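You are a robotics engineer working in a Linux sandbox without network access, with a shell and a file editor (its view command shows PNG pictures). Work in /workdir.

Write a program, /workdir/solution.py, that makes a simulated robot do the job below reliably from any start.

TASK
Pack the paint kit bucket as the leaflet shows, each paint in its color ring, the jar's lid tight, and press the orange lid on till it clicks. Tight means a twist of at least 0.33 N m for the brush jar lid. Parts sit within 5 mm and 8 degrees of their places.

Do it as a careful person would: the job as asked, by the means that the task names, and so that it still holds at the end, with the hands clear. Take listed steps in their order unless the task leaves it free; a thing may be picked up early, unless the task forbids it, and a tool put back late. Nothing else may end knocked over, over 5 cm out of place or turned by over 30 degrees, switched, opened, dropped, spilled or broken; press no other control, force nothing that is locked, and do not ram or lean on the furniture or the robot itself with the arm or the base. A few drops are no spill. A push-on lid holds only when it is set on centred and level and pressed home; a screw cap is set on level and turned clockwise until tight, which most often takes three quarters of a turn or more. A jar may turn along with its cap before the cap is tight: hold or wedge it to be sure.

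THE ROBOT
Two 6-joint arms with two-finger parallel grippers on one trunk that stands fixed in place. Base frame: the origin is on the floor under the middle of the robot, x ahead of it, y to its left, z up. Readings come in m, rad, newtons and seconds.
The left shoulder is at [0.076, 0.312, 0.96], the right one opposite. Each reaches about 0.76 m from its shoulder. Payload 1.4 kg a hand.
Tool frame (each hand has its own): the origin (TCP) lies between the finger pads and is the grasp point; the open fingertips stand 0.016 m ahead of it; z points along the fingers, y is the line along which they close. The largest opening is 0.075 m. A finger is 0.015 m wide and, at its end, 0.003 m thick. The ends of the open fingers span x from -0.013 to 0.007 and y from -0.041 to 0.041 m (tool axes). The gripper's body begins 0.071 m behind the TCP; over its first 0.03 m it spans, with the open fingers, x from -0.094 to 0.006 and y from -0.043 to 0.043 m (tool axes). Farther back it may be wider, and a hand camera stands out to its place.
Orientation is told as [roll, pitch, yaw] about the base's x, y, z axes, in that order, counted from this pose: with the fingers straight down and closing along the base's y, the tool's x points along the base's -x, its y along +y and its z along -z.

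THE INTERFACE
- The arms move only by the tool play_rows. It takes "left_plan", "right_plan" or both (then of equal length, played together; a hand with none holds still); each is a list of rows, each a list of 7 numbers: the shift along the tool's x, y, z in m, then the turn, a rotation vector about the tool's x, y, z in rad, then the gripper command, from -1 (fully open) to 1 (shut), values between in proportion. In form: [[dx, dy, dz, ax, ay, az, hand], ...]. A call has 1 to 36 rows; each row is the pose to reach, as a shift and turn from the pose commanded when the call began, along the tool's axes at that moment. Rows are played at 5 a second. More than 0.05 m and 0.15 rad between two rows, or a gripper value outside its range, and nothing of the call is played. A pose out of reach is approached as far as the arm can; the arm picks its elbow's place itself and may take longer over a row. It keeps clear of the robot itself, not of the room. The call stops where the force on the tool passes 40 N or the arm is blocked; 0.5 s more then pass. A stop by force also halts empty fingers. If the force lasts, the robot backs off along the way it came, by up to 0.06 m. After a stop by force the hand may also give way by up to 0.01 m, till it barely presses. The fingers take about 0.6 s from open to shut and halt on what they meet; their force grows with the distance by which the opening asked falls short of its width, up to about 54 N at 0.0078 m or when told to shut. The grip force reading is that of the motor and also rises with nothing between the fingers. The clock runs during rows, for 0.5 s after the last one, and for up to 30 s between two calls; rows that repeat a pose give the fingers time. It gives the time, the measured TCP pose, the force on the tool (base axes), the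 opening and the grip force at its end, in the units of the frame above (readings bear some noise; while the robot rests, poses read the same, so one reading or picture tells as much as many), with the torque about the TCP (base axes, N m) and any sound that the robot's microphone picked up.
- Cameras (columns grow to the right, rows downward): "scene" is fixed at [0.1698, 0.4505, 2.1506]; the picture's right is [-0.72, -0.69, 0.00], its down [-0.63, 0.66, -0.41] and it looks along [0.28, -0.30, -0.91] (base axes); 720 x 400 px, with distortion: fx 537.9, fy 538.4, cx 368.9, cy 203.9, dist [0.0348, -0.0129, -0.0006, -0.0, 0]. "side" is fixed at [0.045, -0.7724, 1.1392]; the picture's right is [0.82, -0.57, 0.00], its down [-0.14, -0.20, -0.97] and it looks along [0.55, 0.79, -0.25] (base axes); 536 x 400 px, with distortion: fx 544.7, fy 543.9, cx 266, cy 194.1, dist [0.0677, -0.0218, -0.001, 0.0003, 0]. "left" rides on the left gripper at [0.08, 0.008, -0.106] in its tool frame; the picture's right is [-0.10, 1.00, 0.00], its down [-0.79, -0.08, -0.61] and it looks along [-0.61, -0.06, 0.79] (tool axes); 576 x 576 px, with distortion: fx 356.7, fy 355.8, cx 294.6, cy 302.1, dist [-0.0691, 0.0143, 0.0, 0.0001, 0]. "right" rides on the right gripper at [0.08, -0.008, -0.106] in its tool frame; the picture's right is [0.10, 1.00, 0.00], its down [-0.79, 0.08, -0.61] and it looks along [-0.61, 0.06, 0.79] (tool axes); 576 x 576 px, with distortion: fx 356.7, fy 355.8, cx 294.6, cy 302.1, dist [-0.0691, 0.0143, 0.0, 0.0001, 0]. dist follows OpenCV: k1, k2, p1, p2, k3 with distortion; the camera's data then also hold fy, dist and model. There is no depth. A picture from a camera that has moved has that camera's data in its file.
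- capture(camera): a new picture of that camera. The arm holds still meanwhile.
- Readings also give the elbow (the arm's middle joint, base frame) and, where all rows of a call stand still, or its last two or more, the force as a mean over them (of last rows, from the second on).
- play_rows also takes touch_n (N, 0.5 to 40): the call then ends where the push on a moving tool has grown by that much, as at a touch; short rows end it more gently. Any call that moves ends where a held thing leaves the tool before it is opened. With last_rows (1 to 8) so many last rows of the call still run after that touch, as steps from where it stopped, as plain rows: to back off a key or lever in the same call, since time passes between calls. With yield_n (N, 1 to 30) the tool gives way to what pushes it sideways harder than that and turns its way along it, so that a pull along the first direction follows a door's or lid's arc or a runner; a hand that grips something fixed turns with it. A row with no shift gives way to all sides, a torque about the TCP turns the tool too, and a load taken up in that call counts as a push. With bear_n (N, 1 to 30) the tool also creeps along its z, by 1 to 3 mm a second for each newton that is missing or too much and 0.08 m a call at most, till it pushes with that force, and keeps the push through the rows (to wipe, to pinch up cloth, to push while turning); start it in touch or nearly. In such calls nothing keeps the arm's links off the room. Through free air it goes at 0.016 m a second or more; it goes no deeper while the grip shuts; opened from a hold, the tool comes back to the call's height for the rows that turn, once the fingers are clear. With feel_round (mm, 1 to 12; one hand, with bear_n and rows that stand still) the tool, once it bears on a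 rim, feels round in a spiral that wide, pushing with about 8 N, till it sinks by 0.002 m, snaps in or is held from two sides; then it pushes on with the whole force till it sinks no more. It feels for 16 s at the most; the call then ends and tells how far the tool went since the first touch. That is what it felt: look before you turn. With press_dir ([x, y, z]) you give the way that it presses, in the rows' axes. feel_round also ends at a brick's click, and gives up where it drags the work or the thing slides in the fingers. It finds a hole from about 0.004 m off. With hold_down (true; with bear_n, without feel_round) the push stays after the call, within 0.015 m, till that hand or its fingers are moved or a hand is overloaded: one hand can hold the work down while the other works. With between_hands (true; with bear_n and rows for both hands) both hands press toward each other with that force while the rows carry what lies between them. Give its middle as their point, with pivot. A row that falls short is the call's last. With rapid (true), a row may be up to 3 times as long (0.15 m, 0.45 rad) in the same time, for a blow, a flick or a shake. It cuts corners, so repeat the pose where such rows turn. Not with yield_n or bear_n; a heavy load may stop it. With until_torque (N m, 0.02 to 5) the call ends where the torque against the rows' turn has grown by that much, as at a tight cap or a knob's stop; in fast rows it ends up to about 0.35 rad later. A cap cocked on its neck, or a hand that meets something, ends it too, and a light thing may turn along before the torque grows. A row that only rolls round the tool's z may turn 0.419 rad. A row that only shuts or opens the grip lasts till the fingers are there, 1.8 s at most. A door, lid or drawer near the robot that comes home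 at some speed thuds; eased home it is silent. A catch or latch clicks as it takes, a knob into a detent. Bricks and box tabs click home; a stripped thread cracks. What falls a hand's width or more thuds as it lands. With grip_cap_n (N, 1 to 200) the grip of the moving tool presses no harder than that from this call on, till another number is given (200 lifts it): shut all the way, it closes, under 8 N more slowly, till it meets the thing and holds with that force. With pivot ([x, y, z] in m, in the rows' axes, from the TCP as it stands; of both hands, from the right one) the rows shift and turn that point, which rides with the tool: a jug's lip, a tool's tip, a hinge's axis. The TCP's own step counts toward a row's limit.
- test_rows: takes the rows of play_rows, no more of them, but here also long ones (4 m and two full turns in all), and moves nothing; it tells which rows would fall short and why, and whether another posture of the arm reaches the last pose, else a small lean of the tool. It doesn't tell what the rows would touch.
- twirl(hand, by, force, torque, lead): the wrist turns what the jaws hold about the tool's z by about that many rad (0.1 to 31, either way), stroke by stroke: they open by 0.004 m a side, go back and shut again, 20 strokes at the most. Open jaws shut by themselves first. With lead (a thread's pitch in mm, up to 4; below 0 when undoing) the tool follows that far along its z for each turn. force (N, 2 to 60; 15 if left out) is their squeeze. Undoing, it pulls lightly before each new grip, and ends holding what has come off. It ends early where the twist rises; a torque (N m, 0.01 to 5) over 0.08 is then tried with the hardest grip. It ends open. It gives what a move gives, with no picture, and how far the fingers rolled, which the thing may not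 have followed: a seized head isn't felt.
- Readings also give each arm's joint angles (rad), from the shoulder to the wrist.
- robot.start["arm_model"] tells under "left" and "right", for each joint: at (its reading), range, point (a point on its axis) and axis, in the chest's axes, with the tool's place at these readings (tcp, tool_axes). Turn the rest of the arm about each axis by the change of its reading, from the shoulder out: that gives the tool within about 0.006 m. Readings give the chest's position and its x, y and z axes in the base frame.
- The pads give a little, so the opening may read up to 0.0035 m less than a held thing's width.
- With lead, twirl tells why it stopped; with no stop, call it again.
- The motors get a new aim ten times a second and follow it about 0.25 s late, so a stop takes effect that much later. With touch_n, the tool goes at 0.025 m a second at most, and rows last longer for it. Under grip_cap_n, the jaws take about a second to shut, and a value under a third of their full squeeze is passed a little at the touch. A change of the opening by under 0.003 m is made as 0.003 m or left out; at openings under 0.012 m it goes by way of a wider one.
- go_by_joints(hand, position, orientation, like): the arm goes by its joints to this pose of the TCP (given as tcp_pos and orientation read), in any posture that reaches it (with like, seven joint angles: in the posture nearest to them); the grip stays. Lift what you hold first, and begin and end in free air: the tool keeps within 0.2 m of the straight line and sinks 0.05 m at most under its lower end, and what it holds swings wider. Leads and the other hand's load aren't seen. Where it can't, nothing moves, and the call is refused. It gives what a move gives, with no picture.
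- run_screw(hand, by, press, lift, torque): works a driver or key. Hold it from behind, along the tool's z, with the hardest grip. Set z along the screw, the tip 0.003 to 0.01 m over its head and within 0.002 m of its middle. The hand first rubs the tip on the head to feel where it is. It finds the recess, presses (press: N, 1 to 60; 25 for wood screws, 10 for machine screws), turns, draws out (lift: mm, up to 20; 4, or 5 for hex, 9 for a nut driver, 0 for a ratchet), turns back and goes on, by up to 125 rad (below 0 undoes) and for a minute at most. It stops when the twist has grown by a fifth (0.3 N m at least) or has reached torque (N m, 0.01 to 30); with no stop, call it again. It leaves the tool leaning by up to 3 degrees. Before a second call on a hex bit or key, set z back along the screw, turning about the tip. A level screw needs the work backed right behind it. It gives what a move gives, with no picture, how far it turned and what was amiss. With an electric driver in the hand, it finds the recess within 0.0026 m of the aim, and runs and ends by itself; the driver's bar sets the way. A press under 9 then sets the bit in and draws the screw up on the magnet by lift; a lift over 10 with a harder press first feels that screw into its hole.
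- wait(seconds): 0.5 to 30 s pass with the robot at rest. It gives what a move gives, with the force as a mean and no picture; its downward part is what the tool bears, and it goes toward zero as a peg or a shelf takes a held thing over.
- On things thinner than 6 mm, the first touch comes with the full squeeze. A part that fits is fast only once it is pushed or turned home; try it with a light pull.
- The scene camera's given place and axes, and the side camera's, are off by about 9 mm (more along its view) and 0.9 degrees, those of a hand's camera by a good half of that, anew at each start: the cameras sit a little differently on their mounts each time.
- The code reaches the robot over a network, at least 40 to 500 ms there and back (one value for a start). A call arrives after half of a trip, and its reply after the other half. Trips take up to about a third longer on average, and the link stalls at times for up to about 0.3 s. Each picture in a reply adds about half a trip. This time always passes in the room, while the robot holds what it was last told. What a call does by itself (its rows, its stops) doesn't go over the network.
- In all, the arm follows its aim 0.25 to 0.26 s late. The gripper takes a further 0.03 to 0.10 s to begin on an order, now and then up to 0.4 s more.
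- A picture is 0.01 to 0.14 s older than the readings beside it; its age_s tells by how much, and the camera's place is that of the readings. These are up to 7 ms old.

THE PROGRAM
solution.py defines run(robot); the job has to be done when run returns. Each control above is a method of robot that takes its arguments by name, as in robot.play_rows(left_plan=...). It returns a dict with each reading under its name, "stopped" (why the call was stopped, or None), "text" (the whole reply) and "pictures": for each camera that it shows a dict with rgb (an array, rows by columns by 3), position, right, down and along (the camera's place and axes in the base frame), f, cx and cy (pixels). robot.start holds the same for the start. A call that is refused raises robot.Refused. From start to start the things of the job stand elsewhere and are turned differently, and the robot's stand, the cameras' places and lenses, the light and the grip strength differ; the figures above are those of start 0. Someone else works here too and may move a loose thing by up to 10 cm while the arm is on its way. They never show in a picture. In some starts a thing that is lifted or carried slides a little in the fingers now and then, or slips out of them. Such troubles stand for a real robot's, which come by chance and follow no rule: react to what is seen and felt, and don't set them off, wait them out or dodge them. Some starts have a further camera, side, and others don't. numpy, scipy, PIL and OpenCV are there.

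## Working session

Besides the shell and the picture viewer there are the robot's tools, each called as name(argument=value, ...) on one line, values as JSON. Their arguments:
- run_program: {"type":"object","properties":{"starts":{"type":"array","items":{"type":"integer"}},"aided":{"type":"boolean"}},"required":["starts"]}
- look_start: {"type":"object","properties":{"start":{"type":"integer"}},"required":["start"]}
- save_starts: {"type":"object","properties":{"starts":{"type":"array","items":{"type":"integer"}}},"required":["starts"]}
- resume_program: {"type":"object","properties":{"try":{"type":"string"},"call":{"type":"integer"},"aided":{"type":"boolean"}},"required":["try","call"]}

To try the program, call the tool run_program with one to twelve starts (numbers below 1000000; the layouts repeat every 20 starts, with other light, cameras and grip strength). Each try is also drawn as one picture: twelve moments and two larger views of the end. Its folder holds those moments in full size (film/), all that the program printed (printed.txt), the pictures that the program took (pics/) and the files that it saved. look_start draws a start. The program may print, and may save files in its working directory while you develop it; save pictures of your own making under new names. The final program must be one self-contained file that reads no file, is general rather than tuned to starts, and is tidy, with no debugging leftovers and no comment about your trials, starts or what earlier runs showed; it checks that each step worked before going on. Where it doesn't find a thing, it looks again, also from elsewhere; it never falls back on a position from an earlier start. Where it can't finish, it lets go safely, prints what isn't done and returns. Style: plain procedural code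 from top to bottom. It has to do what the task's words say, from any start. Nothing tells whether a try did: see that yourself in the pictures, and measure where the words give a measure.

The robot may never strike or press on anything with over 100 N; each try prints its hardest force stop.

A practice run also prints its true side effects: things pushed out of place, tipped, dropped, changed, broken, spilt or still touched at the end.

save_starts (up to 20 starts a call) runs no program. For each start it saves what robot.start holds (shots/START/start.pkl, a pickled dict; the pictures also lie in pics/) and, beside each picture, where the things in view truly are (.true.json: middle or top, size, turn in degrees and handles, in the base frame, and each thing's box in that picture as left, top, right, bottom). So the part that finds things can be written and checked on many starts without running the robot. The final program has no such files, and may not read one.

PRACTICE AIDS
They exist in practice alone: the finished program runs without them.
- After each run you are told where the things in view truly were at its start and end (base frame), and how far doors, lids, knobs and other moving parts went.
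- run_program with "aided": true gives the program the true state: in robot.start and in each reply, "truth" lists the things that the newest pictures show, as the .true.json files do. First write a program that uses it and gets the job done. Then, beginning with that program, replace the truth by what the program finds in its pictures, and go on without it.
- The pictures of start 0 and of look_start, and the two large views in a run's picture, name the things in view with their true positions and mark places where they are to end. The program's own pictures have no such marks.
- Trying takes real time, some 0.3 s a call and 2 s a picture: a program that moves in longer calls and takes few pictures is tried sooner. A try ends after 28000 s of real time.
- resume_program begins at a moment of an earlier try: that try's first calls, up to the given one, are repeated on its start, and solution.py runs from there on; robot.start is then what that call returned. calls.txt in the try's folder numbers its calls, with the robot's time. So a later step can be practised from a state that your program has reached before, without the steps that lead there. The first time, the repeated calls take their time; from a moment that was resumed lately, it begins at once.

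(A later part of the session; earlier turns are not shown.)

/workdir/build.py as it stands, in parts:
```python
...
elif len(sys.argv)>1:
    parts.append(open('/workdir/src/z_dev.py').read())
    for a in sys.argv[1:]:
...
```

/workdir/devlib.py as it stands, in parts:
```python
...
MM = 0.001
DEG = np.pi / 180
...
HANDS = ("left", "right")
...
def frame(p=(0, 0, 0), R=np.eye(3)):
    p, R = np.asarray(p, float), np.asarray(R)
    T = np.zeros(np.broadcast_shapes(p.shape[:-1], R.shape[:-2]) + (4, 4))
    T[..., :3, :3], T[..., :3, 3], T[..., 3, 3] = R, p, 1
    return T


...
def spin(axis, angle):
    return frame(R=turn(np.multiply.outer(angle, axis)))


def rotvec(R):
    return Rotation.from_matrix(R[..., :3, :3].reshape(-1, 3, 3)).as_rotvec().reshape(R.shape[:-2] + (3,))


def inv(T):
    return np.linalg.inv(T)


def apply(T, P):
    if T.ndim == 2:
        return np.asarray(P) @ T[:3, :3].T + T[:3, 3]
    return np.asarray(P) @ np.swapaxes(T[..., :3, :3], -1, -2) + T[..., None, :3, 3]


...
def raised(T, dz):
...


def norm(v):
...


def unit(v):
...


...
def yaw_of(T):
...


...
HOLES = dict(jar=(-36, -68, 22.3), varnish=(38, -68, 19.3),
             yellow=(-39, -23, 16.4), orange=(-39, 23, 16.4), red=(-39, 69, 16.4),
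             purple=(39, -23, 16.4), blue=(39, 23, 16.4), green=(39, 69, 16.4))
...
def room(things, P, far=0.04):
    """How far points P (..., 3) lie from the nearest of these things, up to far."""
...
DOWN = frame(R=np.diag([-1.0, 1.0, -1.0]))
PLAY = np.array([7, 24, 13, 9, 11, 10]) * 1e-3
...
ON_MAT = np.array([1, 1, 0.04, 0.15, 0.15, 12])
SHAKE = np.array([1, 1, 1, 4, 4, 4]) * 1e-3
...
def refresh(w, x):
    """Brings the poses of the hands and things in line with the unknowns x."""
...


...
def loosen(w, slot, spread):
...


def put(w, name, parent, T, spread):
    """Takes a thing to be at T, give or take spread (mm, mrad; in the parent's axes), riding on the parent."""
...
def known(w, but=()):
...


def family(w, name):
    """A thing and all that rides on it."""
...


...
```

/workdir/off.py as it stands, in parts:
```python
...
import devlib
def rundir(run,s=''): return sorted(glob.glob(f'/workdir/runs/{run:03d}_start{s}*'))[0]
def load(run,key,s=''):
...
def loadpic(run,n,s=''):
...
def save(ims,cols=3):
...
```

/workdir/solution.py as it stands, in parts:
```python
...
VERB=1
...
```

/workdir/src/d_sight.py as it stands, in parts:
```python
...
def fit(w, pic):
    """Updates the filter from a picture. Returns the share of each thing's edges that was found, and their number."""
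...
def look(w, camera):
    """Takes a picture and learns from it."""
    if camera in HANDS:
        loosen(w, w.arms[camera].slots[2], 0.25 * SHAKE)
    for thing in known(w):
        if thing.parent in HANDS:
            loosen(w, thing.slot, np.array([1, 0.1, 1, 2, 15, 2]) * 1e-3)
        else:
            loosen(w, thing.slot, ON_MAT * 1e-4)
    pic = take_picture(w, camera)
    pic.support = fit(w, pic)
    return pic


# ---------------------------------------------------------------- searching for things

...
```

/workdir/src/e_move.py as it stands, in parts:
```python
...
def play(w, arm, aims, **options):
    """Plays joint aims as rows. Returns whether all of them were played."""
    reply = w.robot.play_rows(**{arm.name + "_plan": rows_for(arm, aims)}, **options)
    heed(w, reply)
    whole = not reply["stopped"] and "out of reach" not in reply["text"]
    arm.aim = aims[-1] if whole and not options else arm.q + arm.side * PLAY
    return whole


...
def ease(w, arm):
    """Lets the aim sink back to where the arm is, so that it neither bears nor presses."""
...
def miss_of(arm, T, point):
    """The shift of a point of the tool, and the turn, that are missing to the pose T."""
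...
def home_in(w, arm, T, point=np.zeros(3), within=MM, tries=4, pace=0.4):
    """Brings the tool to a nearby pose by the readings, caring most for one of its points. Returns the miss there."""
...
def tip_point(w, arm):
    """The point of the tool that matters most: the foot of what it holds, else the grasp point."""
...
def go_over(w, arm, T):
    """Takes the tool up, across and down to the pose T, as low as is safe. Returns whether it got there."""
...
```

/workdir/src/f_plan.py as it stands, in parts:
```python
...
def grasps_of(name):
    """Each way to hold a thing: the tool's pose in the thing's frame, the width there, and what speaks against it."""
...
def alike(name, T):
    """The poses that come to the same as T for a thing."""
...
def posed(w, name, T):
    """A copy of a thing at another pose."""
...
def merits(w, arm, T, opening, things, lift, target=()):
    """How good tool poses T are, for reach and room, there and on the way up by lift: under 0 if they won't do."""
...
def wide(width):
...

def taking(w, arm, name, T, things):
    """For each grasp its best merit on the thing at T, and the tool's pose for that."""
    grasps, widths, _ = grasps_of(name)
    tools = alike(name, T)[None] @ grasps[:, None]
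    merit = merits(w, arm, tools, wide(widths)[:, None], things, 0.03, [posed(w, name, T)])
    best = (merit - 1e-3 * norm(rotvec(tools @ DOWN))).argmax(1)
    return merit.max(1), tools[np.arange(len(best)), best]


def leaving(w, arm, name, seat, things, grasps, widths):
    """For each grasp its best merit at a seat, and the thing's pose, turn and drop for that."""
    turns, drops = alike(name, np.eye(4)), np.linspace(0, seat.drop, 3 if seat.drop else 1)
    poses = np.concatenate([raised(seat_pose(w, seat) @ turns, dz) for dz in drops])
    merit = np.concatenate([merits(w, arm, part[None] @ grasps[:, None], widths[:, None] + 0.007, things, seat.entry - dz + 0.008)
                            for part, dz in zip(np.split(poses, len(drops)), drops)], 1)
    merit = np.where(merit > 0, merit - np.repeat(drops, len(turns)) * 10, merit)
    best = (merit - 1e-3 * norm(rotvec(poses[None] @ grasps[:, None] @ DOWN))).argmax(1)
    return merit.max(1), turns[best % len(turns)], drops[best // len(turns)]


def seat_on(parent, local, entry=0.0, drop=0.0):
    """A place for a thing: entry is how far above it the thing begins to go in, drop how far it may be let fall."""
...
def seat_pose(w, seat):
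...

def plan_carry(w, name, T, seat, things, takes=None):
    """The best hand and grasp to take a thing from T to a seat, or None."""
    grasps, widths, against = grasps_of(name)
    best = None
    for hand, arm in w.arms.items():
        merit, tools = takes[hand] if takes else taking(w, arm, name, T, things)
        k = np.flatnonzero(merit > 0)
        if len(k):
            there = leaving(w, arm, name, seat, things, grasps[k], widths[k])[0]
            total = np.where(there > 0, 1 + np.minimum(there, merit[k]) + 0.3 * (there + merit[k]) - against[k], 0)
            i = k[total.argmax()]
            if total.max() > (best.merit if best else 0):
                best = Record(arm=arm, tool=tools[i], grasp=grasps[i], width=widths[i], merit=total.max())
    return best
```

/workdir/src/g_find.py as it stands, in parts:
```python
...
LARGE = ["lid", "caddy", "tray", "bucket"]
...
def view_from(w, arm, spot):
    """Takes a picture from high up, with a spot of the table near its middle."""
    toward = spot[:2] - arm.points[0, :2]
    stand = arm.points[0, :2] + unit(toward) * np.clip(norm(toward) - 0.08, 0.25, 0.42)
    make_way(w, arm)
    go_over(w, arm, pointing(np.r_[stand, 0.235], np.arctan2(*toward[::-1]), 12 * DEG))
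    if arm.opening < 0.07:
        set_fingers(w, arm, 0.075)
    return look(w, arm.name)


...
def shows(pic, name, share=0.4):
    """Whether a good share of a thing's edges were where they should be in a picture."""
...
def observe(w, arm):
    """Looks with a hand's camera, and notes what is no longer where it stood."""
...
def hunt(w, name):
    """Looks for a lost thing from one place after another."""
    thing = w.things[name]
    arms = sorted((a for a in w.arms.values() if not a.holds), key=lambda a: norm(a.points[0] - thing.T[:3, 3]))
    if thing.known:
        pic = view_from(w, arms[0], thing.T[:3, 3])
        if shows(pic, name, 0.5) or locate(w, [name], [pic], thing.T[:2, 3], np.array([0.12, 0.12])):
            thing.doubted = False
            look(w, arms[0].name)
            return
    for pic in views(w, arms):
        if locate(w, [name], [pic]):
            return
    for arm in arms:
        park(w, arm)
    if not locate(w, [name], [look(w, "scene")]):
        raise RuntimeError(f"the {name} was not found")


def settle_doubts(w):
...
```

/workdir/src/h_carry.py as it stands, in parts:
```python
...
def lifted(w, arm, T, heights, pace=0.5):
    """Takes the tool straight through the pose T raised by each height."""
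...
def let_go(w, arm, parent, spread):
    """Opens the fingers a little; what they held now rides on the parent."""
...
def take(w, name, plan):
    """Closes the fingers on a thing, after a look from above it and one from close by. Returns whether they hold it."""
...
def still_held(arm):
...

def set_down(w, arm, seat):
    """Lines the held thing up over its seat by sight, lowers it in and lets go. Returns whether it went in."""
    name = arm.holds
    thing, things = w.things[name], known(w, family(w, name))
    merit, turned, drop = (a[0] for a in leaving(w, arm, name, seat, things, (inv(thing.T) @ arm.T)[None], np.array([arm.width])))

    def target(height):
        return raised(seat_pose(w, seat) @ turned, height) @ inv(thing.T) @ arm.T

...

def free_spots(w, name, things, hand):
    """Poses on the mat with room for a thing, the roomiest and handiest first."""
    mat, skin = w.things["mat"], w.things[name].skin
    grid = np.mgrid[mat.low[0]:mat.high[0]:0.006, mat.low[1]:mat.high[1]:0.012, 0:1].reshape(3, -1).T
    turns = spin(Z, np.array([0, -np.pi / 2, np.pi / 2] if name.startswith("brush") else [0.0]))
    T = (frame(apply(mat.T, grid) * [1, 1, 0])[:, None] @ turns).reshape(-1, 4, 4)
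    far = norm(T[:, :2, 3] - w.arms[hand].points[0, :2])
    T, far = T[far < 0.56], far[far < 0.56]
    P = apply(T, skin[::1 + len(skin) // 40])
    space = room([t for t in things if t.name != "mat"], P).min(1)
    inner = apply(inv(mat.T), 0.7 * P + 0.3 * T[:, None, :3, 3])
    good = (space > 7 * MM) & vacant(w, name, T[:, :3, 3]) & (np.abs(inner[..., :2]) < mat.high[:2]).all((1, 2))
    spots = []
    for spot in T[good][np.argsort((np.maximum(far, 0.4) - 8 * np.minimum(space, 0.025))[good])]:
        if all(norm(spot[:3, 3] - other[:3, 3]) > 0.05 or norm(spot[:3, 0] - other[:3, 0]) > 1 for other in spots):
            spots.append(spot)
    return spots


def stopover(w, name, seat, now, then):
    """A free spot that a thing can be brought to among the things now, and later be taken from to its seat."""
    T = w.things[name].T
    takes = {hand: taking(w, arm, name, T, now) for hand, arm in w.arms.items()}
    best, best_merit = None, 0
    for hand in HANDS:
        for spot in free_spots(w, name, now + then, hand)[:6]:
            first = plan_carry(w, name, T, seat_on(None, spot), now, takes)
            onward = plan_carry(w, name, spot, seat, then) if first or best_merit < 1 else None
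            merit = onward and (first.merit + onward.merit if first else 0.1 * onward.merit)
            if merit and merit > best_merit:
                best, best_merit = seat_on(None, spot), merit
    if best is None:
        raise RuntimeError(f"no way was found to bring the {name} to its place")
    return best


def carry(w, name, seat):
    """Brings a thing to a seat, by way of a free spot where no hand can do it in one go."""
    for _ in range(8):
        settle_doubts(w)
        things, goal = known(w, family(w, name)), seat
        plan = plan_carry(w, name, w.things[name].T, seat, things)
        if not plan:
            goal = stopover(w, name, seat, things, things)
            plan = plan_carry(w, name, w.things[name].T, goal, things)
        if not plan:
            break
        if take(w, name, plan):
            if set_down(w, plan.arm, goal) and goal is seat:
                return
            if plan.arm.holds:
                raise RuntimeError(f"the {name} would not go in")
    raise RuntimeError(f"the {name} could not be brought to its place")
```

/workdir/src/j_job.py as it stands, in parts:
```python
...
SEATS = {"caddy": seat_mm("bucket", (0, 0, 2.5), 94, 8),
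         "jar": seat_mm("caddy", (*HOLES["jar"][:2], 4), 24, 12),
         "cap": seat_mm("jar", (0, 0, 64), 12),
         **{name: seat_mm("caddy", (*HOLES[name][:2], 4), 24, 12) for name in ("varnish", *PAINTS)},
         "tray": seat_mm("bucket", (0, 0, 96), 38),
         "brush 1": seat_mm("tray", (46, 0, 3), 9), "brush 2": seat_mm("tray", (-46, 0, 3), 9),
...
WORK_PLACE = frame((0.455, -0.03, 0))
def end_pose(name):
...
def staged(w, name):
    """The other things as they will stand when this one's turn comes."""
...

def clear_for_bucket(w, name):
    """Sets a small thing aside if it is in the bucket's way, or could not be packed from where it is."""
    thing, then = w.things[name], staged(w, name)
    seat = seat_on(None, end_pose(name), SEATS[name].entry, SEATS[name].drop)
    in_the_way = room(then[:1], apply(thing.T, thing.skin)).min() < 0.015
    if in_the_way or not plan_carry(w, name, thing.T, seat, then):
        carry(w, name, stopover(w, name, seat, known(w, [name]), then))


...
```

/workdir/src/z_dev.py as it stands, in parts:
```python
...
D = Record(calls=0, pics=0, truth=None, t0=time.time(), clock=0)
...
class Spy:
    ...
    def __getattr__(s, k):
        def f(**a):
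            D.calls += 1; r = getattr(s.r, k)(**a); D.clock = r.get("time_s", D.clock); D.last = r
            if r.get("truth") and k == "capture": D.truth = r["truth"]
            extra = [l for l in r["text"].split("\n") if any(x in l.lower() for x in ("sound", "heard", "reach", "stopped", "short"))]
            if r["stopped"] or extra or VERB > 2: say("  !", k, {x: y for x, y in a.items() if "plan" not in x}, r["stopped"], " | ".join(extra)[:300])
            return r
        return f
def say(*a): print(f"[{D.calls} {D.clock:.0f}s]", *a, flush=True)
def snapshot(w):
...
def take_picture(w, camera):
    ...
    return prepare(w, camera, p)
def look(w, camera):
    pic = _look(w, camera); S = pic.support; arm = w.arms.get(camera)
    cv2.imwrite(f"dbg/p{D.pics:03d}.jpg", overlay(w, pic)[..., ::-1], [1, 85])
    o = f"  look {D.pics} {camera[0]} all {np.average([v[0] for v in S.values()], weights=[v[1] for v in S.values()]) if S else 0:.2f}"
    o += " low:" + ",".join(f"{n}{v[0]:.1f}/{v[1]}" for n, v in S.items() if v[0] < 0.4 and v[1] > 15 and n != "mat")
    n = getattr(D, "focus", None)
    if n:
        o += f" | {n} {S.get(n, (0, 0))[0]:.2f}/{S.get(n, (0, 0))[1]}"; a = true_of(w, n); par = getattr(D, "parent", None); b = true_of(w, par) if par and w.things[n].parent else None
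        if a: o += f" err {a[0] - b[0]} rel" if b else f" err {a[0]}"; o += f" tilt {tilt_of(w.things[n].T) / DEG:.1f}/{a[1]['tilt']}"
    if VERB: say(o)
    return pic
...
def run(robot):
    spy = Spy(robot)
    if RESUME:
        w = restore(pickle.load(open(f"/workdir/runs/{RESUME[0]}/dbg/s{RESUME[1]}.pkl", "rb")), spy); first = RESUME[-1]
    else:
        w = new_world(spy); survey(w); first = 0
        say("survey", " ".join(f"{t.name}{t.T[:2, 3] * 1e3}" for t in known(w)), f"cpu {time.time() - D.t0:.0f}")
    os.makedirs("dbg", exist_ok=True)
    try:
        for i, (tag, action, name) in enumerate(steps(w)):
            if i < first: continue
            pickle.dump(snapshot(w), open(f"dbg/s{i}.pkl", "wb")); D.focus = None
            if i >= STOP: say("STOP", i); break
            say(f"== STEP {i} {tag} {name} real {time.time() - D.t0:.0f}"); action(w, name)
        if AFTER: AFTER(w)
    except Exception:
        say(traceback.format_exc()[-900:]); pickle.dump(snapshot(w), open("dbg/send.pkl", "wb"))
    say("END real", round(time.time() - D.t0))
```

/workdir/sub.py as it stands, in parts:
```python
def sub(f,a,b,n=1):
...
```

View /workdir/tmp/a.png

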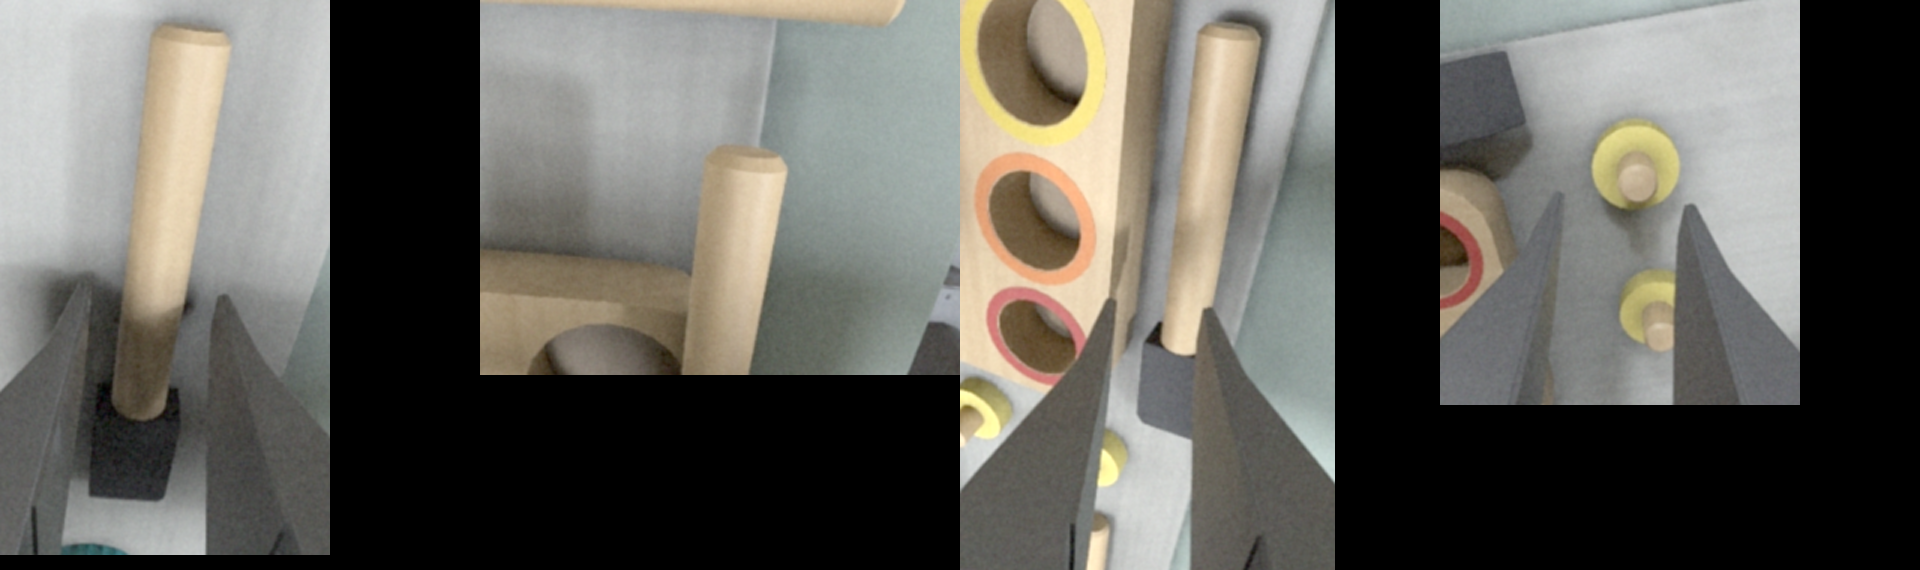

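```bash
cd /workdir; python - <<'E'
from sub import sub
s=open('src/d_sight.py').read()
a=s.index('def look(w, camera)'); b=s.index('# ---------------------------------------------------------------- searching')
s=s[:a]+'''def leeway(thing):
    """How a thing is apt to shift, per unit of shift: in the fingers, in its seat or on the mat."""
    if thing.parent in HANDS:
        return np.array([1, 0.1, 1, 3, 20, 3])
    return np.array([1, 1, 1, 12, 12, 12]) if thing.parent else ON_MAT


def matched(support, names):
    """The share of these things' edges that was found."""
    shares, counts = np.array([support[name] for name in names if name in support] + [(0, 1)]).T
    return np.average(shares, weights=counts)


def look(w, camera):
    """Takes a picture and learns from it. What fits badly is given more freedom in a second go."""
    if camera in HANDS:
        loosen(w, w.arms[camera].slots[2], 0.25 * SHAKE)
    for thing in known(w):
        loosen(w, thing.slot, leeway(thing) * (0.7 if thing.parent in HANDS else 0.1) * MM)
    pic, before = take_picture(w, camera), (w.x.copy(), w.P.copy())
    pic.support = fit(w, pic)
    poor = [name for name, (share, count) in pic.support.items() if share < 0.4 and count > 15 and name != "mat"]
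    if poor:
        first = w.x, w.P, pic.C
        w.x, w.P = before
        for name in poor:
            loosen(w, w.things[name].slot, leeway(w.things[name]) * 5 * MM)
        if camera in HANDS and matched(pic.support, w.things) < 0.45:
            loosen(w, w.arms[camera].slots[2], 3 * SHAKE)
        refresh(w, w.x)
        second = fit(w, pic)
        if any(matched(second, [name]) > 0.5 for name in poor) and matched(second, w.things) > matched(pic.support, w.things):
            pic.support = second
        else:
            w.x, w.P, pic.C = first
            refresh(w, w.x)
    return pic


'''+s[b:]
open('src/d_sight.py','w').write(s)
sub('g_find.py','''    toward = spot[:2] - arm.points[0, :2]
    stand = arm.points[0, :2] + unit(toward) * np.clip(norm(toward) - 0.08, 0.25, 0.42)
''','''    toward = spot[:2] - arm.points[0, :2]
    out = np.clip(norm(toward) - 0.08, 0.25, 0.42)
    stand, lean = arm.points[0, :2] + unit(toward) * out, np.clip(1.8 * (norm(toward) - out), 12 * DEG, 35 * DEG)
''')
sub('g_find.py','np.arctan2(*toward[::-1]), 12 * DEG))','np.arctan2(*toward[::-1]), lean))')
sub('e_move.py','''    arm.aim = aims[-1] if whole and not options else arm.q + arm.side * PLAY
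''','''    arm.aim = aims[-1] if whole else arm.q + arm.side * PLAY
    if "now the measured one" in reply["text"]:
        arm.aim, arm.side = arm.q, np.zeros(6)
''')
s=open('src/h_carry.py').read()
a=s.index('def set_down'); b=s.index('def free_spots')
s=s[:a]+'''def goal_of(w, arm, seat, height):
    """The tool's pose that brings the held thing to a height over its seat."""
    return raised(seat_pose(w, seat), height) @ inv(w.things[arm.holds].T) @ arm.T


def short_of(w, arm, seat, height):
    return miss_of(arm, goal_of(w, arm, seat, height), tip_point(w, arm))


def all_clear(w, arm, seat):
    """Looks, and tells whether the thing is still held and all round its seat is as it was."""
    observe(w, arm)
    spot = seat_pose(w, seat)[:3, 3]
    return still_held(arm) and not any(t.doubted and norm(t.T[:3, 3] - spot) < 0.3 for t in known(w))


def line_up(w, arm, seat, height, within):
    """Brings the held thing to a height over its seat, by sight. Returns whether all was clear."""
    for _ in range(4):
        if not all_clear(w, arm, seat):
            return False
        if norm(short_of(w, arm, seat, height) * [1, 1, 0.3, 0.03, 0.03, 0.03]) < within:
            break
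        home_in(w, arm, goal_of(w, arm, seat, height), tip_point(w, arm), 0.6 * within)
    return True


def lower(w, arm, seat, start):
    """Lowers the held thing from a height into its seat. Returns whether it went far enough."""
    heights = np.linspace(start, seat.drop - MM, 2 + int((start - seat.drop) / 0.02))[1:]
    lifted(w, arm, goal_of(w, arm, seat, 0), heights, 0.3)
    left = -short_of(w, arm, seat, seat.drop)[2]
    if 1.5 * MM < left < 8 * MM:
        lifted(w, arm, arm.T, [-left - MM], 0.3)
    return -short_of(w, arm, seat, seat.drop)[2] < max(3 * MM, 0.3 * (seat.entry - seat.drop))


def bring_in(w, arm, seat):
    """Takes the held thing into a seat without letting go. Returns the seat as it was used, or None if it failed."""
    thing = w.things[arm.holds]
    things = known(w, family(w, thing.name))
    _, turned, drop = leaving(w, arm, thing.name, seat, things, (inv(thing.T) @ arm.T)[None], np.array([arm.width]))
    seat = seat_on(seat.parent, seat.local @ turned[0], seat.entry, drop[0])
    shaft = apply(raised(seat_pose(w, seat), np.arange(0, 0.14, 0.02)), thing.skin[::4])
    near = [apply(t.T, t.skin)[:, 2].max() for t in things if room([t], shaft).min() < 0.02]
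    over, poised = max(near, default=0) - seat_pose(w, seat)[2, 3] + 0.025, seat.entry + 0.006
    if not go_over(w, arm, goal_of(w, arm, seat, over)) or not all_clear(w, arm, seat):
        return None
    home_in(w, arm, goal_of(w, arm, seat, over - 0.008), tip_point(w, arm), 2.5 * MM)
    lifted(w, arm, goal_of(w, arm, seat, 0), np.linspace(over - 0.008, poised, 2 + int((over - poised) / 0.03))[1:])
    for _ in range(3):
        if not line_up(w, arm, seat, poised, 1.3 * MM if seat.entry else 3.5 * MM):
            break
        if lower(w, arm, seat, poised):
            return seat
        ease(w, arm)
        lifted(w, arm, goal_of(w, arm, seat, 0), [poised])
    lifted(w, arm, arm.T, np.linspace(0, over - poised, 4)[1:])
    return None


def set_down(w, arm, seat):
    """Puts the held thing in a seat and lets go. Returns whether it is seen to stand there."""
    thing, seat = w.things[arm.holds], bring_in(w, arm, seat)
    if seat is None:
        return False
    rest = seat_pose(w, seat) if seat.parent else frame(thing.T[:3, 3] * [1, 1, 0]) @ spin(Z, yaw_of(thing.T))
    let_go(w, arm, seat.parent, ON_MAT)
    put(w, thing.name, seat.parent, rest, 2 * leeway(Record(parent=seat.parent)))
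    lifted(w, arm, arm.T, [0.02, 0.045])
    return shows(observe(w, arm), thing.name)


'''+s[b:]
a=s.index('def carry(')
s=s[:a]+'''def carry(w, name, choose_seat):
    """Brings a thing to the seat that choose_seat gives, by way of a free spot where no hand can do it in one go."""
    thing = w.things[name]
    for _ in range(8):
        settle_doubts(w)
        things, goal = known(w, family(w, name)), choose_seat(w, name)
        if thing.parent in HANDS:
            if set_down(w, w.arms[thing.parent], goal):
                return
            continue
        seat, plan = goal, plan_carry(w, name, thing.T, goal, things)
        if not plan:
            seat = stopover(w, name, goal, things, things)
            plan = plan_carry(w, name, thing.T, seat, things)
        if not plan:
            break
        if take(w, name, plan) and set_down(w, plan.arm, seat) and seat is goal:
            return
    raise RuntimeError(f"the {name} could not be brought to its place")
'''
s=s.replace('''    T = w.things[name].T
    takes = {hand: taking(w, arm, name, T, now) for hand, arm in w.arms.items()}
''','''    T, takes = w.things[name].T, holds_on(w, name, w.things[name].T, now)
''')
s=s.replace("onward = plan_carry(w, name, spot, seat, then) if","onward = plan_carry(w, name, holds_on(w, name, spot, then), seat, then) if").replace("first = plan_carry(w, name, T, seat_on(None, spot), now, takes)","first = plan_carry(w, name, holds, seat_on(None, spot), now)")
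s=s.replace("T, takes = w.things[name].T, holds_on(w, name, w.things[name].T, now)","holds = holds_now(w, name, now)")
s=s.replace('''        if thing.parent in HANDS:
            if set_down(w, w.arms[thing.parent], goal):
                return
            continue
        seat, plan = goal, plan_carry(w, name, thing.T, goal, things)
''','''        holds = holds_now(w, name, things)
        seat, plan = goal, plan_carry(w, name, holds, goal, things)
''').replace("plan = plan_carry(w, name, thing.T, seat, things)","plan = plan_carry(w, name, holds, seat, things)").replace("if take(w, name, plan) and set_down","if (plan.arm.holds or take(w, name, plan)) and set_down").replace('''    thing = w.things[name]
    for _ in range(8):''','''    for _ in range(8):''')
open('src/h_carry.py','w').write(s)

s=open('src/f_plan.py').read()
a=s.index('def taking('); b=s.index('def leaving'); c=s.index('def plan_carry')
s=s[:a]+'''def holds_on(w, name, T, things):
    """For each hand the grasps that it can take on a thing at T, with their merits and the tool's poses."""
    grasps, widths, against = grasps_of(name)
    tools, holds = alike(name, T)[None] @ grasps[:, None], []
    for arm in w.arms.values():
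        merit = merits(w, arm, tools, wide(widths)[:, None], things, 0.03, [posed(w, name, T)])
        best, k = (merit - 1e-3 * norm(rotvec(tools @ DOWN))).argmax(1), np.flatnonzero(merit.max(1) > 0)
        if len(k):
            holds.append(Record(arm=arm, merit=merit.max(1)[k], tools=tools[k, best[k]], grasps=grasps[k], widths=widths[k],
                                against=against[k]))
    return holds


def holds_now(w, name, things):
    """The same for a thing where it is; if it is in a hand, just that grasp."""
    thing = w.things[name]
    if thing.parent not in HANDS:
        return holds_on(w, name, thing.T, things)
    arm = w.arms[thing.parent]
    return [Record(arm=arm, merit=np.array([2.0]), tools=arm.T[None], grasps=(inv(thing.T) @ arm.T)[None],
                   widths=np.array([arm.width]), against=np.zeros(1))]


'''+s[b:c]+'''def plan_carry(w, name, holds, seat, things):
    """The best of these holds to take a thing to a seat, or None."""
    best = None
    for hold in holds:
        there = leaving(w, hold.arm, name, seat, things, hold.grasps, hold.widths)[0]
        total = np.where(there > 0, 2 + np.minimum(there, hold.merit) + 0.3 * (there + hold.merit) - hold.against, 0)
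        i = total.argmax()
        if total[i] > (best.merit if best else 0):
            best = Record(arm=hold.arm, tool=hold.tools[i], grasp=hold.grasps[i], width=hold.widths[i], merit=total[i])
    return best
'''
open('src/f_plan.py','w').write(s)
s=open('src/j_job.py').read()
a=s.index('def clear_for_bucket'); b=s.index('def run')
s=s[:a]+'''def end_seat(name):
    return seat_on(None, end_pose(name), SEATS[name].entry, SEATS[name].drop)


def waiting_spot(w, name):
    return stopover(w, name, end_seat(name), known(w, [name]), staged(w, name))


def clear_for_bucket(w, name):
    """Sets a small thing aside if it is in the bucket's way, or could not be packed from where it is."""
    thing, then = w.things[name], staged(w, name)
    in_the_way = room(then[:1], apply(thing.T, thing.skin)).min() < 0.015
    if in_the_way or not plan_carry(w, name, holds_now(w, name, then), end_seat(name), then):
        carry(w, name, waiting_spot)


def steps(w):
    small = [name for name in SEATS if name not in LARGE]
    todo = [("room for the bucket", clear_for_bucket, name) for name in sorted(small, key=lambda n: (n in HOLES, -w.things[n].high[1]))]
    todo.append(("bucket", lambda w, name: carry(w, name, lambda w, name: seat_on(None, WORK_PLACE)), "bucket"))
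    return todo + [(name, lambda w, name: carry(w, name, lambda w, name: SEATS[name]), name) for name in SEATS]


'''+s[b:]
open('src/j_job.py','w').write(s)
sub('z_dev.py','''if r["stopped"] or extra or VERB > 2: say("  !", k, {x: y for x, y in a.items() if "plan" not in x}, r["stopped"], " | ".join(extra)[:300])''','''if r["stopped"] or extra or VERB > 2: say("  !", k, {x: y for x, y in a.items() if "plan" not in x}, (" | ".join(extra) or str(r["stopped"]))[:130])''')
sub('z_dev.py','def say(*a): print(f"[{D.calls} {D.clock:.0f}s]", *a, flush=True)','''def say(*a, loud=False):
    os.makedirs("dbg", exist_ok=True); print(f"[{D.calls}]", *a, file=open("dbg/log.txt", "a"))
    if loud: print(f"[{D.calls} {D.clock:.0f}s]", *a, flush=True)''')
sub('z_dev.py','say(traceback.format_exc()[-900:])','say(traceback.format_exc()[-500:], loud=True)')
sub('z_dev.py','round(time.time() - D.t0))','round(time.time() - D.t0), loud=True)')
E
python build.py dev STOP=17 VERB=1 "RESUME=('014_start0',1)"
```

```text
(no output)
```

resume_program(try="014_start0", call=46, aided=true)

```text
start 0: the program ran to its end; ended at 1114 s after 658 calls; force stops 0; side effects: kit jar lid is still touched; picture: runs/015_start0/film.png
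truly, at the start (base frame, m): paint caddy middle [0.505, -0.29, 0.791], turned -90.0 degrees; travel paint middle [0.455, 0.253, 0.79], turned -16.0 degrees; travel paint middle [0.525, 0.385, 0.79], turned 95.0 degrees; travel paint middle [0.455, 0.385, 0.79], turned -90.0 degrees; travel paint middle [0.525, 0.253, 0.79], turned 169.0 degrees; travel paint middle [0.455, 0.187, 0.79], turned 21.0 degrees; travel paint middle [0.455, 0.319, 0.79], turned -53.0 degrees; varnish bottle middle [0.525, 0.319, 0.79], turned -10.0 degrees; brush jar middle [0.525, 0.187, 0.787], turned -90.0 degrees; brush tray middle [0.68, -0.295, 0.766], turned -90.0 degrees; short foam brush middle [0.445, -0.01, 0.757], turned -90.0 degrees; sponge dauber middle [0.45, -0.14, 0.764], turned -90.0 degrees; short foam brush middle [0.5, -0.01, 0.757], turned -90.0 degrees; sponge dauber middle [0.515, -0.14, 0.764], turned -90.0 degrees; brush jar lid middle [0.455, 0.13, 0.757], turned -90.0 degrees; paint kit lid middle [0.665, 0.285, 0.768], turned -90.0 degrees
truly, at the end (base frame, m): paint caddy middle [0.453, -0.025, 0.795], turned -92.0 degrees; travel paint middle [0.455, 0.253, 0.79], turned -16.0 degrees; travel paint middle [0.525, 0.385, 0.79], turned 95.0 degrees; travel paint middle [0.455, 0.385, 0.79], turned -90.0 degrees; travel paint middle [0.525, 0.253, 0.79], turned 169.0 degrees; travel paint middle [0.455, 0.187, 0.79], turned 21.0 degrees; travel paint middle [0.455, 0.319, 0.79], turned -53.0 degrees; varnish bottle middle [0.525, 0.319, 0.79], turned -10.0 degrees; brush jar middle [0.414, -0.093, 0.795], turned -83.0 degrees; brush tray middle [0.68, -0.295, 0.766], turned -90.0 degrees; short foam brush middle [0.574, -0.252, 0.757], turned -89.0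 degrees; sponge dauber middle [0.413, -0.395, 0.764], turned -91.0 degrees; short foam brush middle [0.452, -0.43, 0.757], turned -178.0 degrees; sponge dauber middle [0.459, -0.395, 0.764], turned -41.0 degrees; brush jar lid middle [0.412, -0.093, 0.911], turned 177.0 degrees; paint kit lid middle [0.665, 0.285, 0.768], turned -90.0 degrees
[704 1114s] e)
                                                                    ~~~~~~^^^^^^^^^
  File "solution.py", line 1465, in <lambda>
    return todo + [(name, lambda w, name: carry(w, name, lambda w, name: SEATS[name]), name) for name in SEATS]
                                          ~~~~~^^^^^^^^^^^^^^^^^^^^^^^^^^^^^^^^^^^^^^
  File "solution.py", line 1415, in carry
    raise RuntimeError(f"the {name} could not be brought to its place")
RuntimeError: the cap could not be brought to its place

[704 1114s] END real 1089
```

```bash
cd /workdir; cat > lg <<'E'
#!/bin/bash
# lg run [start] -> log
cat /workdir/runs/$(printf %03d $1)_start$2*/dbg/log.txt | sed 's/ low: |/ |/; s/ low:$//; s/  */ /g; s/\[ /[/g'
E
chmod +x lg; ./lg 15 | awk '/STEP 13/{f=1} f' | head -48 | cut -c1-140;  ./lg 15 | grep -c look; ./lg 15 | grep -E "STEP|hunt |False" | head -40 | cut -c1-70 | tr '\n' ';'
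```

```text
[160] == STEP 13 bucket bucket real 310
[160] take bucket at [628.9 -11.6 0.3] right merit 5.5 lean 30 bearing -1
[163] look 41 r all 0.82 | bucket 0.67/277
[167] look 42 r all 0.73 low:bucket0.3/163 | bucket 0.34/163
[170] look 43 r all 0.71 low:bucket0.3/160 | bucket 0.26/160
[171] take -> False
[171] hunt bucket
[174] look 44 r all 0.79 | bucket 0.65/191
[175] look 45 r all 0.80 | bucket 0.66/191
[175] hunt -> None
[175] take bucket at [629.3 -10.4 0.4] right merit 5.5 lean 30 bearing -1
[177] look 46 r all 0.75 | bucket 0.58/277
[183] look 47 r all 0.72 low:bucket0.3/165 | bucket 0.30/165
[184] shut 2.6
[184] take -> True
[184] set bucket w 2.6 on None [455. -30. 0.]
[188] look 48 r all 0.85 low:bucket0.4/105 | bucket 0.35/105
[192] look 49 r all 0.83 low:bucket0.3/113 | bucket 0.29/113
[197] look 50 r all 0.82 low:bucket0.2/112 | bucket 0.23/112
[199] look 51 r all 0.83 low:bucket0.3/111 | bucket 0.27/111
[204] look 52 r all 0.83 low:bucket0.3/111 | bucket 0.30/111
[206] look 53 r all 0.82 low:bucket0.3/113 | bucket 0.27/113
[211] set_down -> False
[211] set bucket w 2.6 on None [455. -30. 0.]
[215] look 54 r all 0.85 low:bucket0.3/111 | bucket 0.30/111
[219] look 55 r all 0.83 low:bucket0.3/114 | bucket 0.32/114
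[224] look 56 r all 0.83 low:bucket0.3/113 | bucket 0.29/113
[226] look 57 r all 0.81 low:bucket0.2/114 | bucket 0.23/114
[231] look 58 r all 0.80 low:bucket0.2/113 | bucket 0.19/113
[233] look 59 r all 0.83 low:bucket0.2/116 | bucket 0.24/116
[238] set_down -> False
[238] set bucket w 2.6 on None [455. -30. 0.]
[242] look 60 r all 0.84 low:bucket0.3/105 | bucket 0.28/105
[245] look 61 r all 0.83 low:bucket0.3/114 | bucket 0.32/114
[250] look 62 r all 0.80 low:bucket0.2/115 | bucket 0.23/115
[252] look 63 r all 0.81 low:bucket0.2/116 | bucket 0.20/116
[257] look 64 r all 0.81 low:bucket0.2/114 | bucket 0.23/114
[259] look 65 r all 0.81 low:bucket0.2/116 | bucket 0.24/116
[265] look 66 r all 0.84 | bucket 0.66/267
[265] set_down -> True
[265] == STEP 14 caddy caddy real 470
[265] take caddy at [464.5 -274.3 0. ] right merit 5.5 lean 15 bearing 89
[269] look 67 r all 0.83 low:bucket0.3/34 | caddy 0.84/503 err [-5.2 -3.2 2.9] tilt 0.1/0
[272] look 68 r all 0.79 | caddy 0.82/419 err [-5.2 -3.1 2.9] tilt 0.1/0
[273] shut 9.6
[273] take -> True
[273] set caddy w 9.6 on bucket [457.8 -26.6 2.5]
[277] look 69 r all 0.77 | caddy 0.80/441 err [-2. -1.9 5. ] tilt 1.9/2
155
[46] == STEP 1 room for the bucket brush 2 real 42;[57] set_down -> False;[57] hunt caddy;[61] hunt -> None;[73] set_down -> False;[94] == STEP 2 room for the bucket cap real 154;[115] == STEP 3 room for the bucket dauber 1 real 219;[136] == STEP 4 room for the bucket dauber 2 real 259;[160] == STEP 5 room for the bucket jar real 304;[160] == STEP 6 room for the bucket varnish real 305;[160] == STEP 7 room for the bucket yellow real 305;[160] == STEP 8 room for the bucket orange real 306;[160] == STEP 9 room for the bucket red real 307;[160] == STEP 10 room for the bucket purple real 308;[160] == STEP 11 room for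 the bucket blue real 308;[160] == STEP 12 room for the bucket green real 309;[160] == STEP 13 bucket bucket real 310;[171] take -> False;[171] hunt bucket;[175] hunt -> None;[211] set_down -> False;[238] set_down -> False;[265] == STEP 14 caddy caddy real 470;[287] == STEP 15 jar jar real 506;[323] set_down -> False;[353] == STEP 16 cap cap real 616;[403] set_down -> False;[450] set_down -> False;[503] set_down -> False;[541] set_down -> False;[583] set_down -> False;[629] set_down -> False;[665] set_down -> False;[704] set_down -> False;
```

```bash
cd /workdir; ./lg 15 | awk '/set caddy/{f=1} f' | head -44 | cut -c1-130; python m.py 15 47 49 70 80 90 92 k=0.8
```

```text
[273] set caddy w 9.6 on bucket [457.8 -26.6 2.5]
[277] look 69 r all 0.77 | caddy 0.80/441 err [-2. -1.9 5. ] tilt 1.9/2
[279] look 70 r all 0.70 | caddy 0.72/441 err [-1.4 -2.3 1.8] tilt 0.1/0
[282] look 71 r all 0.69 low:purple0.0/16 | caddy 0.71/441 err [-0.9 -3. 2.6] tilt 0.1/0
[287] look 72 r all 0.66 | caddy 0.73/477 err [-1.2 -2.1 1.8] tilt 0.6/0
[287] set_down -> True
[287] == STEP 15 jar jar real 506
[287] take jar at [524.5 184.5 0.1] left merit 4.6 lean 20 bearing 82
[291] look 73 l all 0.65 | jar 0.76/91 err [0.2 -1.7 2.9] tilt 0.0/0
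[295] look 74 l all 0.62 | jar 0.58/92 err [0.3 -1.6 2.4] tilt 0.0/0
[296] shut 37.3
[296] take -> True
[296] set jar w 37.3 on caddy [423. -95.1 6.9]
[300] look 75 l all 0.70 low:jar0.4/61 | jar 0.39/61 err [-1.5 1.7 3.5] rel tilt 33.4/32
[302] look 76 l all 0.79 | jar 0.74/23 err [-1.4 0.3 2.9] rel tilt 24.0/23
[303] look 77 l all 0.78 | jar 0.74/23 err [-1.3 0.3 2.8] rel tilt 23.9/23
[304] look 78 l all 0.79 | jar 0.74/23 err [-1.2 0.2 2.7] rel tilt 23.8/23
[305] look 79 l all 0.77 | jar 0.70/23 err [-1.2 0.2 2.4] rel tilt 23.7/23
[309] look 80 l all 0.76 low:jar0.3/21 | jar 0.29/21 err [0. 1. 1.7] rel tilt 24.0/23
[310] look 81 l all 0.74 low:jar0.3/22 | jar 0.27/22 err [0.2 0.9 1.3] rel tilt 24.0/23
[311] look 82 l all 0.75 low:jar0.3/22 | jar 0.32/22 err [0.2 0.8 1.6] rel tilt 24.0/23
[312] look 83 l all 0.76 low:jar0.3/22 | jar 0.27/22 err [0.2 0.8 1.9] rel tilt 24.0/23
[316] look 84 l all 0.76 low:jar0.4/18 | jar 0.39/18 err [-3.4 0.8 -1.7] rel tilt 26.0/23
[317] look 85 l all 0.76 low:jar0.4/18 | jar 0.39/18 err [-3.1 0.8 -2.1] rel tilt 25.9/23
[318] look 86 l all 0.75 low:jar0.4/18 | jar 0.39/18 err [-2.8 0.7 -2.4] rel tilt 25.9/23
[319] look 87 l all 0.75 low:jar0.4/18 | jar 0.39/18 err [-2.6 0.7 -2.6] rel tilt 25.8/23
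[323] set_down -> False
[323] set jar w 37.3 on caddy [416.6 -91.8 6.7]
[327] look 88 l all 0.69 | jar 0.44/75 err [0.6 -2.7 -12.3] rel tilt 14.2/10
[329] look 89 l all 0.61 | jar 0.51/76 err [-1.3 -0. -12.8] rel tilt 0.8/6
[334] look 90 l all 0.58 | jar 0.46/76 err [-1.3 -0.3 -12.9] rel tilt 0.4/7
[339] look 91 l all 0.55 | jar 0.46/76 err [-1.5 -0.1 -13.1] rel tilt 0.4/7
[344] look 92 l all 0.56 | jar 0.46/76 err [-1.2 -0.5 -13.2] rel tilt 0.7/7
[353] look 93 l all 0.60 | jar 0.67/82 err [-1.2 1.2 1. ] rel tilt 0.5/0
[353] set_down -> True
[353] == STEP 16 cap cap real 616
[353] take cap at [564.9 -426.8 -0.1] right merit 4.7 lean 10 bearing 90
[357] look 94 r all 0.76 | cap 0.80/65 err [-5.7 -5. 2. ] tilt 0.0/0
[361] look 95 r all 0.69 | cap 0.72/68 err [-5.6 -5.1 1.9] tilt 0.0/0
[363] look 96 r all 0.69 | cap 0.62/69 err [-5.6 -5.1 1.9] tilt 0.0/0
[364] shut 43.9
[364] take -> True
[364] set cap w 43.9 on jar [415. -90.8 71.9]
[368] look 97 r all 0.60 | cap 0.65/46 err [1.3 0.6 -0.6] rel tilt 4.8/6
```

View /workdir/tmp/a.png

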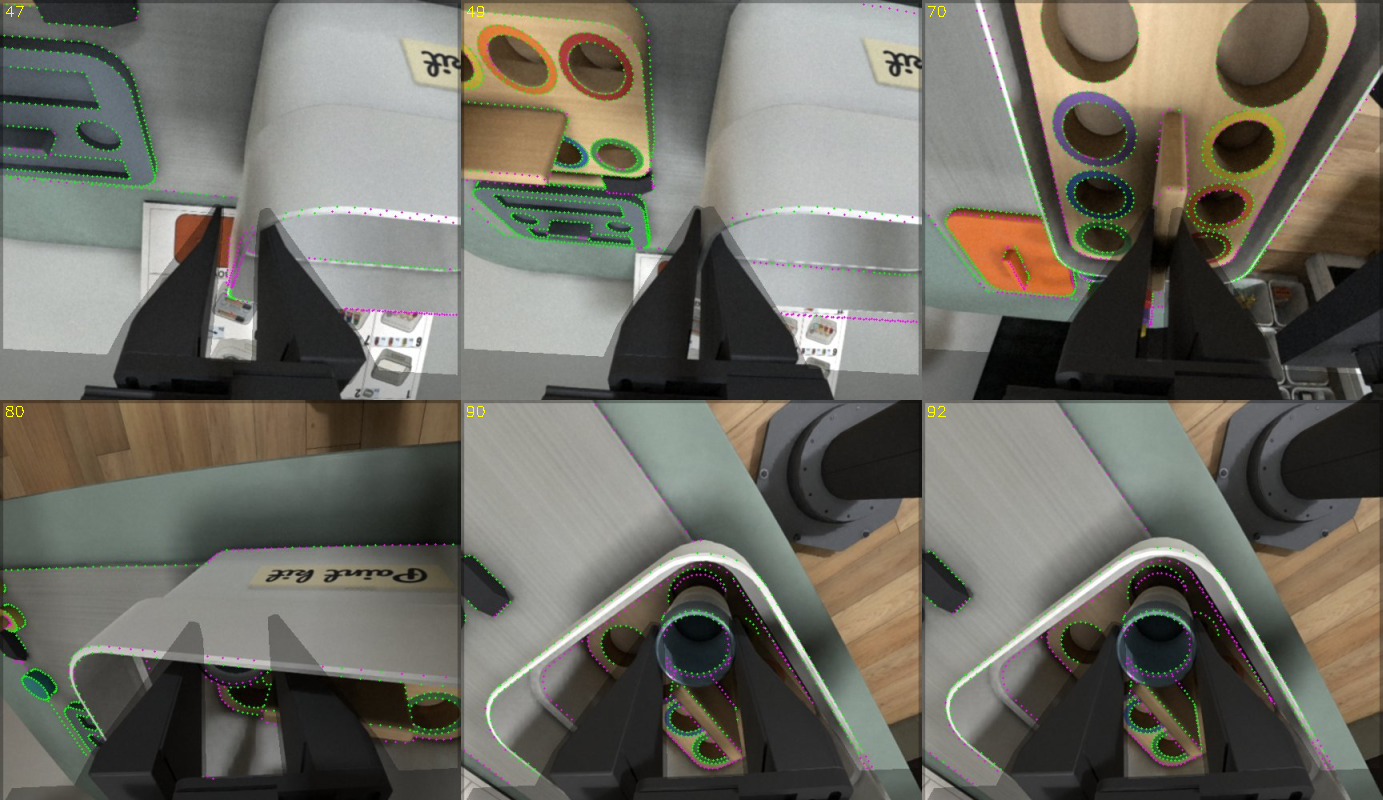

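```bash
cd /workdir; ./lg 15 | awk '/set cap w 43.9 on jar/{f=1} f' | head -12 | cut -c1-130; cat > tmp/t1.py <<'E'
import sys; sys.path.insert(0,'/workdir')
from off import *
for n in list(range(93,108)):
    S=pickle.load(open(f'{rundir(15)}/dbg/p{n:03d}.pkl','rb')); 
    print(n,S['calls'],[(e['name'][-5:],e['centre'],e['tilt'],e['foot_top_z']) for e in S['truth'] if e['name'] in('brush jar','brush jar lid')+(('paint caddy',) if n==93 else ())])
E
python tmp/t1.py; python m.py 15 97 98 100 k=0.8
```

```text
[364] set cap w 43.9 on jar [415. -90.8 71.9]
[368] look 97 r all 0.60 | cap 0.65/46 err [1.3 0.6 -0.6] rel tilt 4.8/6
[370] look 98 r all 0.58 | cap 0.57/47 err [1.7 0.8 -1.2] rel tilt 0.4/2
[374] look 99 r all 0.60 | cap 0.55/47 err [1.2 0.9 -2.1] rel tilt 0.4/2
[376] look 100 r all 0.60 | cap 0.55/47 err [1. 1.3 -1.8] rel tilt 0.3/2
[381] look 101 r all 0.60 low:jar0.3/24 | cap 0.66/47 err [1.5 0.8 -2.7] rel tilt 1.1/2
[386] look 102 r all 0.57 | cap 0.60/47 err [1.4 1.4 -2.6] rel tilt 0.2/1
[391] look 103 r all 0.61 | cap 0.64/47 err [1.6 1.9 -2.7] rel tilt 0.3/1
[394] look 104 r all 0.60 | cap 0.66/47 err [2.1 1.9 -3.5] rel tilt 0.1/1
[403] set_down -> False
[403] set cap w 43.9 on jar [412.7 -91.4 72.9]
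[407] look 105 r all 0.59 | cap 0.53/47 err [0.7 1.3 -1.7] rel tilt 3.1/5
93 353 [('caddy', [0.454, -0.021, 0.795], 0, [0.753, 0.837]), ('h jar', [0.417, -0.089, 0.795], 0, [0.757, 0.833]), ('r lid', [0.572, -0.421, 0.757], 0, [0.749, 0.765])]
94 357 [('h jar', [0.417, -0.089, 0.795], 0, [0.757, 0.833]), ('r lid', [0.572, -0.421, 0.757], 0, [0.749, 0.765])]
95 361 [('h jar', [0.417, -0.089, 0.795], 0, [0.757, 0.833]), ('r lid', [0.572, -0.421, 0.757], 0, [0.749, 0.765])]
96 363 [('h jar', [0.417, -0.089, 0.795], 0, [0.757, 0.833]), ('r lid', [0.572, -0.421, 0.757], 0, [0.749, 0.765])]
97 368 [('h jar', [0.417, -0.089, 0.795], 0, [0.757, 0.833]), ('r lid', [0.42, -0.089, 0.916], 6, [0.905, 0.927])]
98 370 [('h jar', [0.417, -0.089, 0.795], 0, [0.757, 0.833]), ('r lid', [0.416, -0.089, 0.849], 2, [0.84, 0.858])]
99 374 [('h jar', [0.417, -0.089, 0.795], 0, [0.757, 0.833]), ('r lid', [0.417, -0.088, 0.846], 2, [0.836, 0.855])]
100 376 [('h jar', [0.417, -0.089, 0.795], 0, [0.757, 0.833]), ('r lid', [0.416, -0.09, 0.847], 2, [0.838, 0.856])]
101 381 [('h jar', [0.416, -0.089, 0.795], 0, [0.757, 0.833]), ('r lid', [0.418, -0.089, 0.85], 2, [0.841, 0.859])]
102 386 [('h jar', [0.416, -0.089, 0.795], 0, [0.757, 0.833]), ('r lid', [0.413, -0.09, 0.847], 1, [0.839, 0.856])]
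103 391 [('h jar', [0.416, -0.089, 0.795], 0, [0.757, 0.833]), ('r lid', [0.413, -0.092, 0.848], 1, [0.84, 0.857])]
104 394 [('h jar', [0.416, -0.089, 0.795], 0, [0.757, 0.833]), ('r lid', [0.415, -0.09, 0.85], 1, [0.841, 0.858])]
105 407 [('h jar', [0.415, -0.09, 0.795], 0, [0.757, 0.833]), ('r lid', [0.416, -0.089, 0.919], 5, [0.909, 0.93])]
106 409 [('h jar', [0.415, -0.09, 0.795], 0, [0.757, 0.833]), ('r lid', [0.411, -0.093, 0.851], 1, [0.842, 0.859])]
107 411 [('h jar', [0.415, -0.09, 0.795], 0, [0.757, 0.833]), ('r lid', [0.415, -0.091, 0.849], 2, [0.841, 0.858])]
```

View /workdir/tmp/a.png

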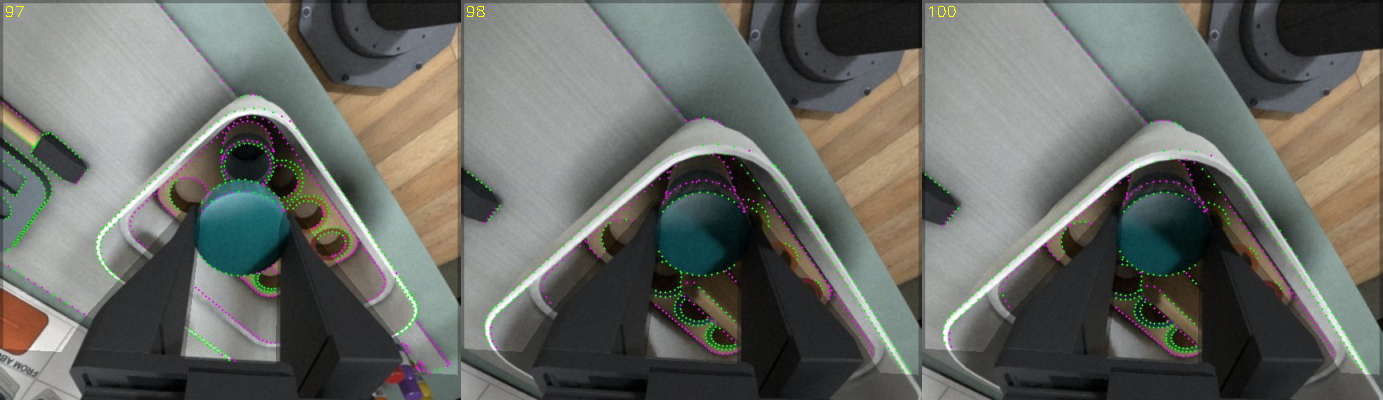

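```bash
cd /workdir; cat > tmp/t1.py <<'E'
import sys; sys.path.insert(0,'/workdir')
from off import *
ims=[]
for r,n,c in((15,93,(0,60,576,420)),(15,97,(100,100,576,460))):
    w,pic=loadpic(r,n); im=np.clip(255*(pic.image/230)**.7,0,255).astype('u1')[c[1]:c[3],c[0]:c[2]]; ims.append(cv2.resize(im,None,fx=1.5,fy=1.5,interpolation=cv2.INTER_CUBIC))
save(ims,4)
E
python tmp/t1.py
```

```text
(no output)
```

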